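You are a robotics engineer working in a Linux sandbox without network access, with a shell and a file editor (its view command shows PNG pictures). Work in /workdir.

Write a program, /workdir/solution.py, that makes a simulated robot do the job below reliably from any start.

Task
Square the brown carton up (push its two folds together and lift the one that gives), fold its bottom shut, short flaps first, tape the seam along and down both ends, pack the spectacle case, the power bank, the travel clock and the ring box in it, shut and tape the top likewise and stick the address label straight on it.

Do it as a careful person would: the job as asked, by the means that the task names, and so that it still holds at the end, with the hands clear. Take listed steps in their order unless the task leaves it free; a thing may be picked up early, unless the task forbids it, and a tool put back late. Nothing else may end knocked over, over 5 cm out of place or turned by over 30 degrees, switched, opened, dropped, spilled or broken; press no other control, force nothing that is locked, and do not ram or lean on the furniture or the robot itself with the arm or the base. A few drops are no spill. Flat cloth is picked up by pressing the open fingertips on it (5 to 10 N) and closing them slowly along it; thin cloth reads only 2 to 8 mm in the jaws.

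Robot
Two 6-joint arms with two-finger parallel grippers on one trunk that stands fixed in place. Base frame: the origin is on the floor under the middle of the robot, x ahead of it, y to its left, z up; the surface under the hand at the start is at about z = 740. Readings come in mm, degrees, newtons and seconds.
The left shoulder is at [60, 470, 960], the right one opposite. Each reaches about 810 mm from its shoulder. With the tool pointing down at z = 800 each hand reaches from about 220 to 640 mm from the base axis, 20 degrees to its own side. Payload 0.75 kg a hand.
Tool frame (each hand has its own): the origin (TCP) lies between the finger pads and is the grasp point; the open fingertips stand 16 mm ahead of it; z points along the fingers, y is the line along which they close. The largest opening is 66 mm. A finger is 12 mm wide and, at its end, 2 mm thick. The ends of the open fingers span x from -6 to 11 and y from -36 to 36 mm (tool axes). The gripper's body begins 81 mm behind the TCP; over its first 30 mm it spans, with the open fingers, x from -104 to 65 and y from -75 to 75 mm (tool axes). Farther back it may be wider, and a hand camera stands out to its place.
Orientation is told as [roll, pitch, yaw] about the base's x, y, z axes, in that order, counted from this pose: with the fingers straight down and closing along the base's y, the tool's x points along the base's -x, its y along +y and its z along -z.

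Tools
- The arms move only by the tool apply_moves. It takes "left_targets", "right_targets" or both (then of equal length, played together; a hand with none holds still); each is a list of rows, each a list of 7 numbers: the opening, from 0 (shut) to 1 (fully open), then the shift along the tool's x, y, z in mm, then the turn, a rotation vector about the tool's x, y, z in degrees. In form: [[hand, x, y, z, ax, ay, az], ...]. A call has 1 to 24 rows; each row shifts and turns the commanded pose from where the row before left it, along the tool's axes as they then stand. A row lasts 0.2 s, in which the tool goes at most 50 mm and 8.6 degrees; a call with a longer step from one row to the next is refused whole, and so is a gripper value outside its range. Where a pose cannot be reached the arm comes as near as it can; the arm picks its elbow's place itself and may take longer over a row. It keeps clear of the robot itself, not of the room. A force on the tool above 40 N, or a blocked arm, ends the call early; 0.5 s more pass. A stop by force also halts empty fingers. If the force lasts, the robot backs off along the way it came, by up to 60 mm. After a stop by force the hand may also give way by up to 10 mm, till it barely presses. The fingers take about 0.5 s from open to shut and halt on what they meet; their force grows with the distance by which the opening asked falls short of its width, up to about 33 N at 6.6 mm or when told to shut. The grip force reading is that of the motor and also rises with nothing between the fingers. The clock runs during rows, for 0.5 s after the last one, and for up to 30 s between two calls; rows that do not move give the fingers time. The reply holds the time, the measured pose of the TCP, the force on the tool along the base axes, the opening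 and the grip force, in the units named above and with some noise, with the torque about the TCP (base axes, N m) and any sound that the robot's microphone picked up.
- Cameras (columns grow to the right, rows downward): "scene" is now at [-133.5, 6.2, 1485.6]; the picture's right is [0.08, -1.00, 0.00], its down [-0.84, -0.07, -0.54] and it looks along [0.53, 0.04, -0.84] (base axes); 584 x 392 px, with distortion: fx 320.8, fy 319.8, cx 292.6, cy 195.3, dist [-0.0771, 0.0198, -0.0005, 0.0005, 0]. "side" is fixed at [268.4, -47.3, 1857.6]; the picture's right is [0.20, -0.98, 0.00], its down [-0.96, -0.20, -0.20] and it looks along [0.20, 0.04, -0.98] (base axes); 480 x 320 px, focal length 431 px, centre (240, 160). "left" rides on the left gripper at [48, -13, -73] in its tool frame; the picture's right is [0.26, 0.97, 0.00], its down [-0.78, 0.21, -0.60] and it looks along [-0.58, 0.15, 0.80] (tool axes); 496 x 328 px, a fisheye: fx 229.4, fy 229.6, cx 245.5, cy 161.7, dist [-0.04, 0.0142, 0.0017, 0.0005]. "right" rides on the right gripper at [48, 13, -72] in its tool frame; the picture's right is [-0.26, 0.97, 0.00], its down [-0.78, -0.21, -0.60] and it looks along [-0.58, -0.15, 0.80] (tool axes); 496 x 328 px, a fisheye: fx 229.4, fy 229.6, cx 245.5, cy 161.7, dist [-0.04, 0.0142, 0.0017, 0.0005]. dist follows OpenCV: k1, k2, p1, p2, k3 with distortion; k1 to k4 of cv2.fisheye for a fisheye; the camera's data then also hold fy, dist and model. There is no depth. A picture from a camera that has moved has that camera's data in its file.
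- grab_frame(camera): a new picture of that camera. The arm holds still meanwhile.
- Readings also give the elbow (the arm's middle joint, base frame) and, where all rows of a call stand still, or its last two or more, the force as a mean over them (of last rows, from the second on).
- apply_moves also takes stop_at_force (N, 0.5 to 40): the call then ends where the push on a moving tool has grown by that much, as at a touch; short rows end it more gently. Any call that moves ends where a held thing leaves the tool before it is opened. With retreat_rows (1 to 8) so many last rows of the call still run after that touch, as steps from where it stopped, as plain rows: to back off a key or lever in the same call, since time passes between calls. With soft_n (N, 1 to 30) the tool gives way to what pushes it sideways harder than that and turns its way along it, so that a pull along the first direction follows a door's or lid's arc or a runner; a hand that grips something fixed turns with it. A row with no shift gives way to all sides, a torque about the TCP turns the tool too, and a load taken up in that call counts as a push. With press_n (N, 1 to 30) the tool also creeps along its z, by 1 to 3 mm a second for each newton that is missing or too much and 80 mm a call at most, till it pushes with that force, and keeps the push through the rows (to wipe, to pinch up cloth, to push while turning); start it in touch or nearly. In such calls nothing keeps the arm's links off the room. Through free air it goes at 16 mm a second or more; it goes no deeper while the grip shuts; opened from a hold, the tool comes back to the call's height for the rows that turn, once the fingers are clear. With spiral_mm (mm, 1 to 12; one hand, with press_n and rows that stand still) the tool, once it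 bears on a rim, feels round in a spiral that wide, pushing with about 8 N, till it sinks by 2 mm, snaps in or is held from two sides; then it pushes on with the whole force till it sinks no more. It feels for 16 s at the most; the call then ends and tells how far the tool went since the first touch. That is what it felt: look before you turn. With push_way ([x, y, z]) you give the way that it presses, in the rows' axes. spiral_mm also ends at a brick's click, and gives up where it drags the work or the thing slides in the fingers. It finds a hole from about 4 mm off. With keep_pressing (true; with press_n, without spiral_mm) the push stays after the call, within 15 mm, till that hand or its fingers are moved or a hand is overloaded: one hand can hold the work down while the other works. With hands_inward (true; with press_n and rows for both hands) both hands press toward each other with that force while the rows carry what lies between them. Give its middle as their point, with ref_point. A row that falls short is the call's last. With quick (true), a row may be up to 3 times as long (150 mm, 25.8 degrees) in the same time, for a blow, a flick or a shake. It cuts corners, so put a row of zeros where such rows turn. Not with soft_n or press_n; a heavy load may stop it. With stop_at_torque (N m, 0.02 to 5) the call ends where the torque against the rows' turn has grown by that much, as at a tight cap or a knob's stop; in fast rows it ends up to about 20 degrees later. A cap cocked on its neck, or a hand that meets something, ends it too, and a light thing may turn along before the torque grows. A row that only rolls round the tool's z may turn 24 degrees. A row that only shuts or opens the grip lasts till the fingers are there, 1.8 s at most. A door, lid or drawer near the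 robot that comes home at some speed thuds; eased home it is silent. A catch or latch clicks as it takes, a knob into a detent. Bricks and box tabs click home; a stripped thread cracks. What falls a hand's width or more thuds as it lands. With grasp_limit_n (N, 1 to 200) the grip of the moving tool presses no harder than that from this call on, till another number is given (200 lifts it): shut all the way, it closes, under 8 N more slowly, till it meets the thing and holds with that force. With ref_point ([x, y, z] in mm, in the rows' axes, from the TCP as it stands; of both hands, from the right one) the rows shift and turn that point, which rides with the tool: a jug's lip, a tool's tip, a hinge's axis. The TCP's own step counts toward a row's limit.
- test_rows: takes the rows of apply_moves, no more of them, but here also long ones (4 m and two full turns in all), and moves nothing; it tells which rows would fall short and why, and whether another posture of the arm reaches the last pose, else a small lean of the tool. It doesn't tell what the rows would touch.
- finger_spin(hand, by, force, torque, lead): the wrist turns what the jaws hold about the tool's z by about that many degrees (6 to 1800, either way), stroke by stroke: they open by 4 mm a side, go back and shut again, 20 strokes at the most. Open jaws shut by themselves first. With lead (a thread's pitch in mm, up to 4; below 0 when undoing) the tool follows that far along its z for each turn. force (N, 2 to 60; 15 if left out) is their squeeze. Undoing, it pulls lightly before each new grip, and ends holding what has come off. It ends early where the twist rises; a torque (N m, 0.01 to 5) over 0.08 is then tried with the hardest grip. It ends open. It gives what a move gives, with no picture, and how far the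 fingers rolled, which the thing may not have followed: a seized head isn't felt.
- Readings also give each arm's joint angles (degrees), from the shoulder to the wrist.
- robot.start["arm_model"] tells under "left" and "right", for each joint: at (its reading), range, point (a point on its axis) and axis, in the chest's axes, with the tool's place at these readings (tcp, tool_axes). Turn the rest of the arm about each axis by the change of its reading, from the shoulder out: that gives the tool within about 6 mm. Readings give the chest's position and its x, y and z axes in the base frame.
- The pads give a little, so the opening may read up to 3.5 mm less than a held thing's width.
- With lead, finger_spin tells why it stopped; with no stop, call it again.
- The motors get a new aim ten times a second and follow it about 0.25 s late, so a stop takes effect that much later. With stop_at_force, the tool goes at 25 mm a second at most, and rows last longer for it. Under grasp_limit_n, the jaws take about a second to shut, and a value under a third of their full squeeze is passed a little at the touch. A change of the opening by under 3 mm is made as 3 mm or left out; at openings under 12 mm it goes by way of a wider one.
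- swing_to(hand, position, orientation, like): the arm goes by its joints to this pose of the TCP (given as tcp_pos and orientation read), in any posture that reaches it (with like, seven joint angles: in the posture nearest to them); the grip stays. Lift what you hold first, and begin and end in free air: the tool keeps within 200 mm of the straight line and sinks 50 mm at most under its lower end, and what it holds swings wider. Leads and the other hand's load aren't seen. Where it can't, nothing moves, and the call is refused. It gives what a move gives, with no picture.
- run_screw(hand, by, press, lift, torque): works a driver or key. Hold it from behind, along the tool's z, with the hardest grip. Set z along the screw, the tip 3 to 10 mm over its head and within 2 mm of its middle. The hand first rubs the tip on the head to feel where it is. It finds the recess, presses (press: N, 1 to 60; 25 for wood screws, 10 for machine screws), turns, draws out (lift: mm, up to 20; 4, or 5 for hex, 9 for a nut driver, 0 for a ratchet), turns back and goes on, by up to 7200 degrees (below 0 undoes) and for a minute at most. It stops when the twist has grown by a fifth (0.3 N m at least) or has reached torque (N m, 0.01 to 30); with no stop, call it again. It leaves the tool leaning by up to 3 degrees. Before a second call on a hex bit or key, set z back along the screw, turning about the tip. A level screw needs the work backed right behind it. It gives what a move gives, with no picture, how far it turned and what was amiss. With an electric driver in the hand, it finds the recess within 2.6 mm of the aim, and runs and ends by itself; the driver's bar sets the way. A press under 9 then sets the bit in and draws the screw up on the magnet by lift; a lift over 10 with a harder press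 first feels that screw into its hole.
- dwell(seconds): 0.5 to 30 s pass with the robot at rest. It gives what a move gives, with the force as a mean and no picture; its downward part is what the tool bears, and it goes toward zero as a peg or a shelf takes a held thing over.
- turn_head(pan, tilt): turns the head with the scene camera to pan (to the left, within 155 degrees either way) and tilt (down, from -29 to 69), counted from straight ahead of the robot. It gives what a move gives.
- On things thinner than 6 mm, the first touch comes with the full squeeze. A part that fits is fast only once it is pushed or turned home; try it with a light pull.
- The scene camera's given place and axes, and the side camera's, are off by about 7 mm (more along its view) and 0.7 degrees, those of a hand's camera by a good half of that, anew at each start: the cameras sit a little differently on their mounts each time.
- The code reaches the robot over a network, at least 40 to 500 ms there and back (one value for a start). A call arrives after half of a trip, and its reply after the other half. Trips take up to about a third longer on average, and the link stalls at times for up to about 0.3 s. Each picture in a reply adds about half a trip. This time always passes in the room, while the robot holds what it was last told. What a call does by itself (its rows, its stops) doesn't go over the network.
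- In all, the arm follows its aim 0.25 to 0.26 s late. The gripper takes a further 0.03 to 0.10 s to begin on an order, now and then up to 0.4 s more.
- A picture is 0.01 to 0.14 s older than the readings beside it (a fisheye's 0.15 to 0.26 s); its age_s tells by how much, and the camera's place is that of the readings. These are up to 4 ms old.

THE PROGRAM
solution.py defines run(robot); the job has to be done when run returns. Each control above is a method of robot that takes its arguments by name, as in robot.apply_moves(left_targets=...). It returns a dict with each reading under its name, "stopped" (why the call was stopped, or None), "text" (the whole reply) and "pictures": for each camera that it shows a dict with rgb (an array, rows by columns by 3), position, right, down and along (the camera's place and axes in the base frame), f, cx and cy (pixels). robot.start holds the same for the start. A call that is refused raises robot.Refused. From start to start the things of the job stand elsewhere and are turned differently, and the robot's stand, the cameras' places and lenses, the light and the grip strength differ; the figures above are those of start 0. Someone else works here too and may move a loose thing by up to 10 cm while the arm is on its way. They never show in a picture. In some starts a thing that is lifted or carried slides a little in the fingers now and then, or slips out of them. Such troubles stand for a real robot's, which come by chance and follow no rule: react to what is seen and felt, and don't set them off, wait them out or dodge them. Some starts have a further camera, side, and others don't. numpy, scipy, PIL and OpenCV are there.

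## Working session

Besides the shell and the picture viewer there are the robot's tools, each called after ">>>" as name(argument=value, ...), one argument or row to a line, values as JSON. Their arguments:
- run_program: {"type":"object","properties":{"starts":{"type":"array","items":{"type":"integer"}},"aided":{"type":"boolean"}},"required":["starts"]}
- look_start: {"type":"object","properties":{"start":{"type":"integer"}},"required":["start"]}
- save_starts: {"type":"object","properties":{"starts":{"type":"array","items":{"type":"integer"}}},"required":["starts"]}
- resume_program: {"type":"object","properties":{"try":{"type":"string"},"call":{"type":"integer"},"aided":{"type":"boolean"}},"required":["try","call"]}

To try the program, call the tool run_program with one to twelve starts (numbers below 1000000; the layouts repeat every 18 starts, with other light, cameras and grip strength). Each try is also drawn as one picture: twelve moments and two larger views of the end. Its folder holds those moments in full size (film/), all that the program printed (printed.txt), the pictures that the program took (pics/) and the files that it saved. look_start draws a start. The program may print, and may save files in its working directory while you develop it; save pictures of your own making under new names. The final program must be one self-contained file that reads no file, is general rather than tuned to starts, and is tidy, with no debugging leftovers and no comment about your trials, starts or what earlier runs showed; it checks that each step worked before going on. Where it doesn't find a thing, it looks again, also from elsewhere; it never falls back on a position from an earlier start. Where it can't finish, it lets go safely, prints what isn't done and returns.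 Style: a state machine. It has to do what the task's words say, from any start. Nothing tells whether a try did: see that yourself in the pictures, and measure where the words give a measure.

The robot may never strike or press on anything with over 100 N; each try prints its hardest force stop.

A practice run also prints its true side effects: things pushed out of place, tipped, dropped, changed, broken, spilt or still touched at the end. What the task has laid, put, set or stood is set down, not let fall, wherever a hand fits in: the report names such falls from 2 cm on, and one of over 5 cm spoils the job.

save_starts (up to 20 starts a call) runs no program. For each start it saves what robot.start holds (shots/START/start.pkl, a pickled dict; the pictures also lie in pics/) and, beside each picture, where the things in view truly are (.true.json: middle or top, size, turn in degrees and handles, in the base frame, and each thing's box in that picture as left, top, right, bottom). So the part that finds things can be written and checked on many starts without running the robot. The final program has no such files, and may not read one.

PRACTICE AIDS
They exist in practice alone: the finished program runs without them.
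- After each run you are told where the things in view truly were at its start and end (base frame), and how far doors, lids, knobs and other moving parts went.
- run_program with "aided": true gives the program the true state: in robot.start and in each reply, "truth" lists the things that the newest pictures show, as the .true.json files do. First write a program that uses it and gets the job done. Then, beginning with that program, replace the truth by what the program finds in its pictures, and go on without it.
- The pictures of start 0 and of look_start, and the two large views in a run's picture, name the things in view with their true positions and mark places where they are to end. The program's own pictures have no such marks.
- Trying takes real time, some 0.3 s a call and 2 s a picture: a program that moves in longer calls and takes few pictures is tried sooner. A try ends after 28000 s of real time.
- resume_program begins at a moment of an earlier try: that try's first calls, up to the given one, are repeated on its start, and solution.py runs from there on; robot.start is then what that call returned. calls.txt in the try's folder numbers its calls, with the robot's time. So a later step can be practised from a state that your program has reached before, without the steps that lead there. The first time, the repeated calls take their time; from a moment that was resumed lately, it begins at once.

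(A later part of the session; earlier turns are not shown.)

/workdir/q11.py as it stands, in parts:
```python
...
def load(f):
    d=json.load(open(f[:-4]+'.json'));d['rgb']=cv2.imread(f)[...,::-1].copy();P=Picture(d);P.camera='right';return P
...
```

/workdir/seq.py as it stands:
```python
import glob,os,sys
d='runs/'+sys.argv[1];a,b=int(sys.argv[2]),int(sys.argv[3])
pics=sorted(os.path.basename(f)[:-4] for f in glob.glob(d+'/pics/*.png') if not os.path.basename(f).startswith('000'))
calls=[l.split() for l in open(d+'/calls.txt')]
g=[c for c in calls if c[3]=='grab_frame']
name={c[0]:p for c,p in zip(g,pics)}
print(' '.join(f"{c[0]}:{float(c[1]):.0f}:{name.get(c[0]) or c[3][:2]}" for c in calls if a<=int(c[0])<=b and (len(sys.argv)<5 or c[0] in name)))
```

View /workdir/v.png

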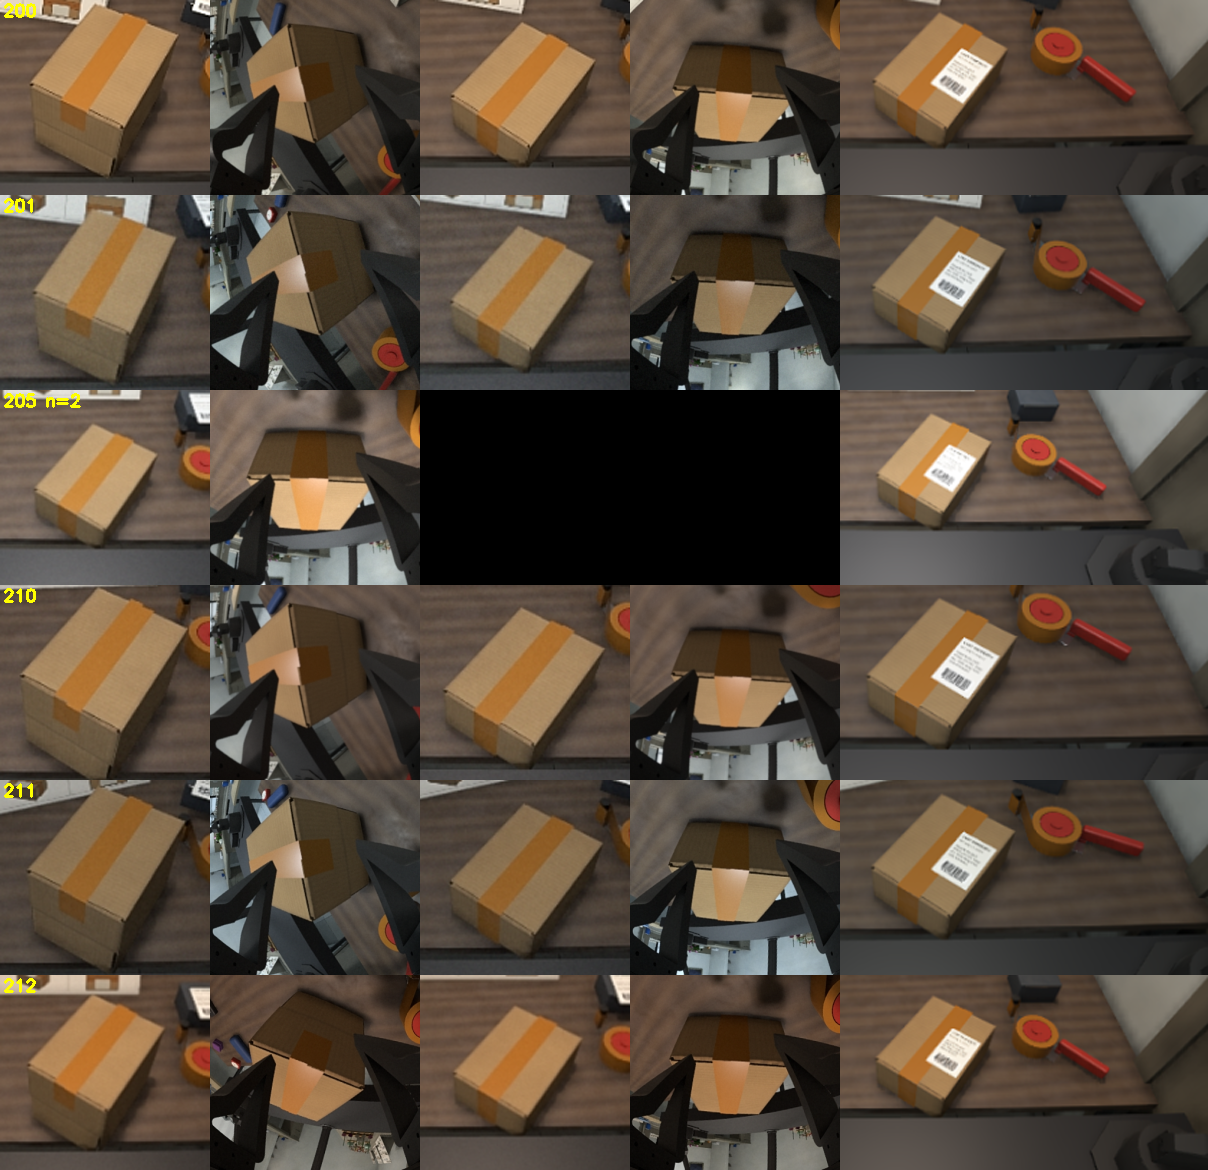

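View /workdir/v2.png

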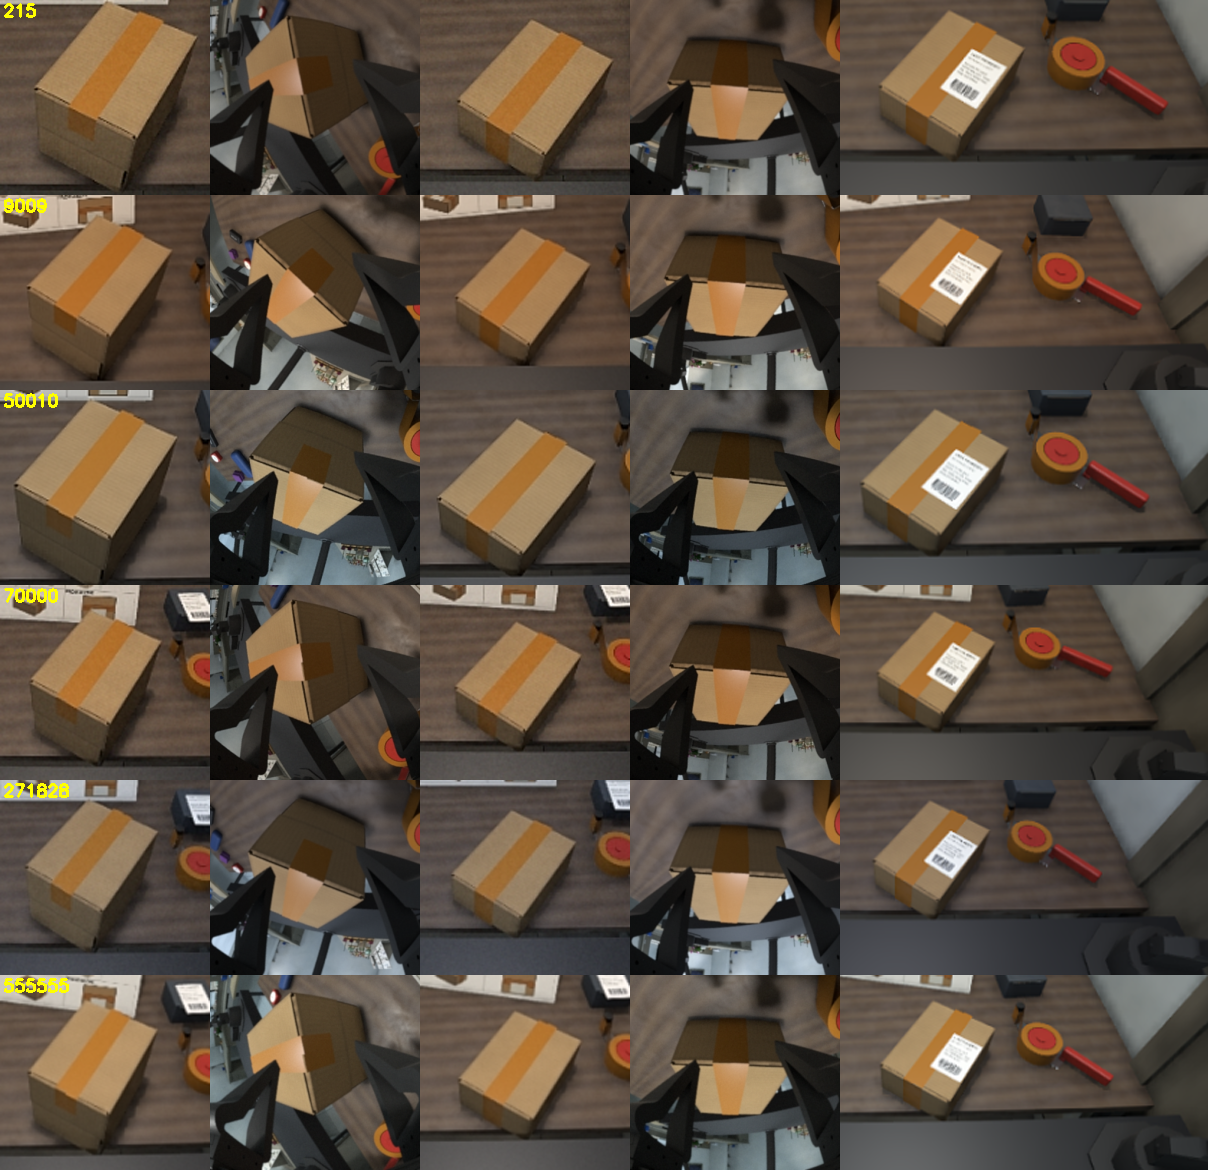

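```bash
cd /workdir && ls runs/120_start70000 runs/120_start70000/film && cat runs/120_start70000/printed.txt && python seq.py 120_start70000 0 2000 p
```

```text
runs/120_start70000:
calls.txt
film
film.png
pics
printed.txt
solution.py

runs/120_start70000/film:
00_0s.png
01_148s.png
02_298s.png
03_531s.png
04_759s.png
05_852s.png
06_881s.png
07_1014s.png
08_1151s.png
09_1335s.png
10_1351s.png
11_1467s.png
take_good: the power bank was moved
all done
5:8:006_scene 9:19:011_left 13:26:016_left 16:32:020_left 20:41:025_left 23:47:029_left 26:52:033_left 31:68:040_right 35:76:045_right 38:81:049_right 42:90:054_right 45:96:058_right 48:102:062_right 50:106:065_scene 52:110:067_scene 55:117:071_scene 75:159:096_scene 77:164:098_scene 101:226:126_scene 105:239:131_scene 116:267:144_scene 120:282:149_scene 131:307:161_scene 133:313:163_scene 144:338:175_scene 147:346:178_scene 160:386:192_scene 162:391:194_scene 179:428:212_scene 180:428:213_scene 185:439:218_right 188:442:221_right 200:463:234_right 203:466:237_right 212:480:247_right 218:496:253_right 220:502:256_scene 266:615:305_right 276:639:316_scene 277:640:317_scene 281:648:321_right 289:673:329_scene 310:719:351_scene 311:719:352_scene 312:720:353_scene 313:720:354_scene 318:730:359_left 321:734:362_left 334:760:376_left 335:760:377_scene 349:788:391_scene 350:788:392_scene 351:789:393_scene 355:797:397_left 358:800:400_left 362:808:404_scene 363:808:405_scene 364:809:406_scene 369:818:411_left 372:821:414_left 387:852:430_left 388:852:431_scene 401:880:444_scene 402:880:445_scene 403:881:446_scene 408:890:451_left 411:893:454_left 424:922:467_left 425:922:468_scene 437:948:480_scene 438:948:481_scene 439:948:482_scene 444:958:487_left 447:961:490_left 459:984:502_left 460:984:503_scene 476:1014:519_scene 479:1022:522_scene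 492:1049:535_scene 495:1056:538_scene 513:1102:556_scene 516:1109:559_scene 537:1151:580_scene 538:1152:581_scene 544:1164:587_right 547:1167:590_right 553:1178:596_right 559:1193:602_right 561:1199:604_scene 608:1313:652_right 617:1335:662_scene 618:1335:663_scene 622:1344:667_right 625:1350:670_scene 628:1357:673_right 641:1383:686_right 644:1392:689_scene 657:1425:702_right
```

```bash
cd /workdir && python seq.py 120_start205 240 330 p && python - <<'E'
import cv2,numpy as np,glob,json,os
d='runs/120_start70000/pics/'
rows=[]
r1=[cv2.imread(d+n+'.png') for n in ('391_scene','404_scene')]
r2=[cv2.resize(cv2.imread(d+n+'.png'),(584,392)) for n in ('397_left','411_left')]
cv2.imwrite('w70000.png',np.vstack([np.hstack(r1),np.hstack(r2)]))
d='runs/120_start205/pics/'
P=sorted(glob.glob(d+'*.png'),key=lambda f:int(f.split('/')[-1].split('_')[0]))
for i,f in enumerate(P):
    if f.endswith('right.png') and P[i-1].endswith('scene.png') and P[i-2].endswith('scene.png') and i>8:
        print(f,P[i-1],json.load(open(f[:-4]+'.json'))['position'])
E
```

```text
266:619:303_right 275:643:313_scene 276:644:314_scene 280:654:318_right 285:670:323_scene 297:696:335_scene 303:713:341_scene 324:760:363_scene 325:760:364_scene 326:760:365_scene 327:761:366_scene
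runs/120_start205/pics/236_right.png runs/120_start205/pics/231_scene.png [394.7, -473.7, 950.4]
runs/120_start205/pics/318_right.png runs/120_start205/pics/314_scene.png [615.4, -195.6, 1035.6]
runs/120_start205/pics/578_right.png runs/120_start205/pics/573_scene.png [392.7, -475.8, 951.5]
runs/120_start205/pics/657_right.png runs/120_start205/pics/653_scene.png [571.0, -245.6, 946.6]
```

View /workdir/w70000.png

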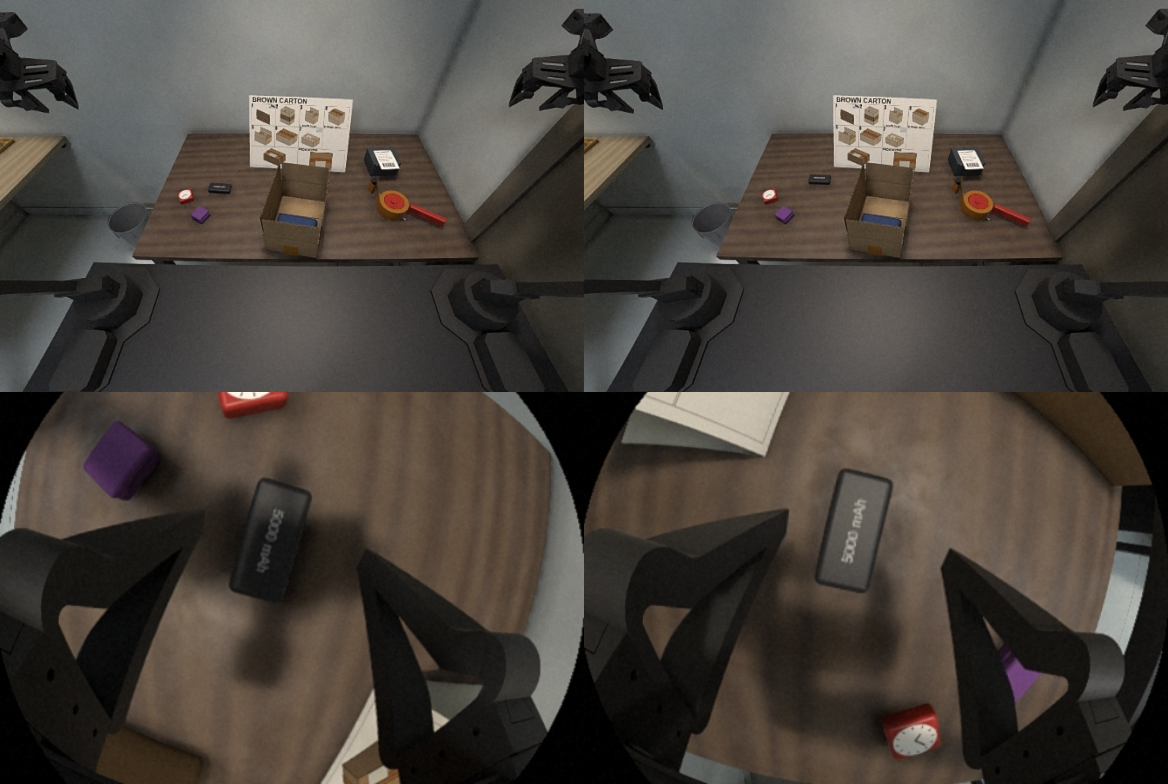

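```bash
cd /workdir && python - <<'E'
import cv2,numpy as np
d='runs/120_start205/pics/'
s=cv2.imread(d+'314_scene.png')[140:285,250:400]
a=cv2.resize(s,(508,492),interpolation=cv2.INTER_CUBIC)
b=cv2.resize(cv2.imread(d+'318_right.png'),(744,492),interpolation=cv2.INTER_CUBIC)
cv2.imwrite('w205.png',np.hstack([a,b]))
E
md5sum solution.py runs/120_start205/solution.py runs/119_start148/solution.py; cat runs/120_start*/printed.txt | sort | uniq -c; cat runs/119_start*/printed.txt | sort | uniq -c
```

```text
5142821537757f30ef99aaeefbe6a6d3  solution.py
5142821537757f30ef99aaeefbe6a6d3  runs/120_start205/solution.py
5142821537757f30ef99aaeefbe6a6d3  runs/119_start148/solution.py
     12 all done
      1 take_good: the power bank was moved
     12 all done
      1 take_good: the travel clock was moved
```

View /workdir/w205.png

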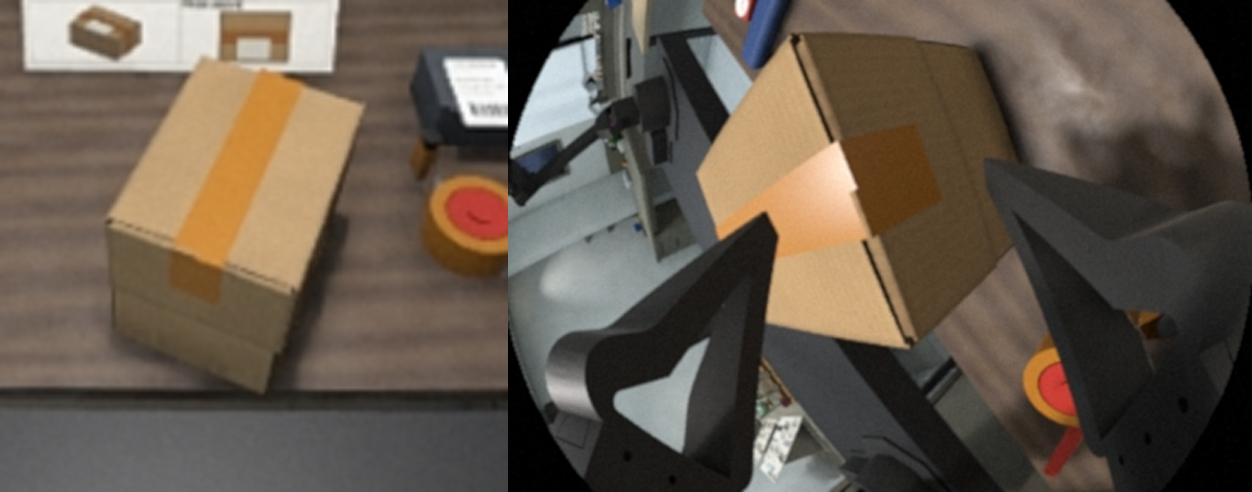

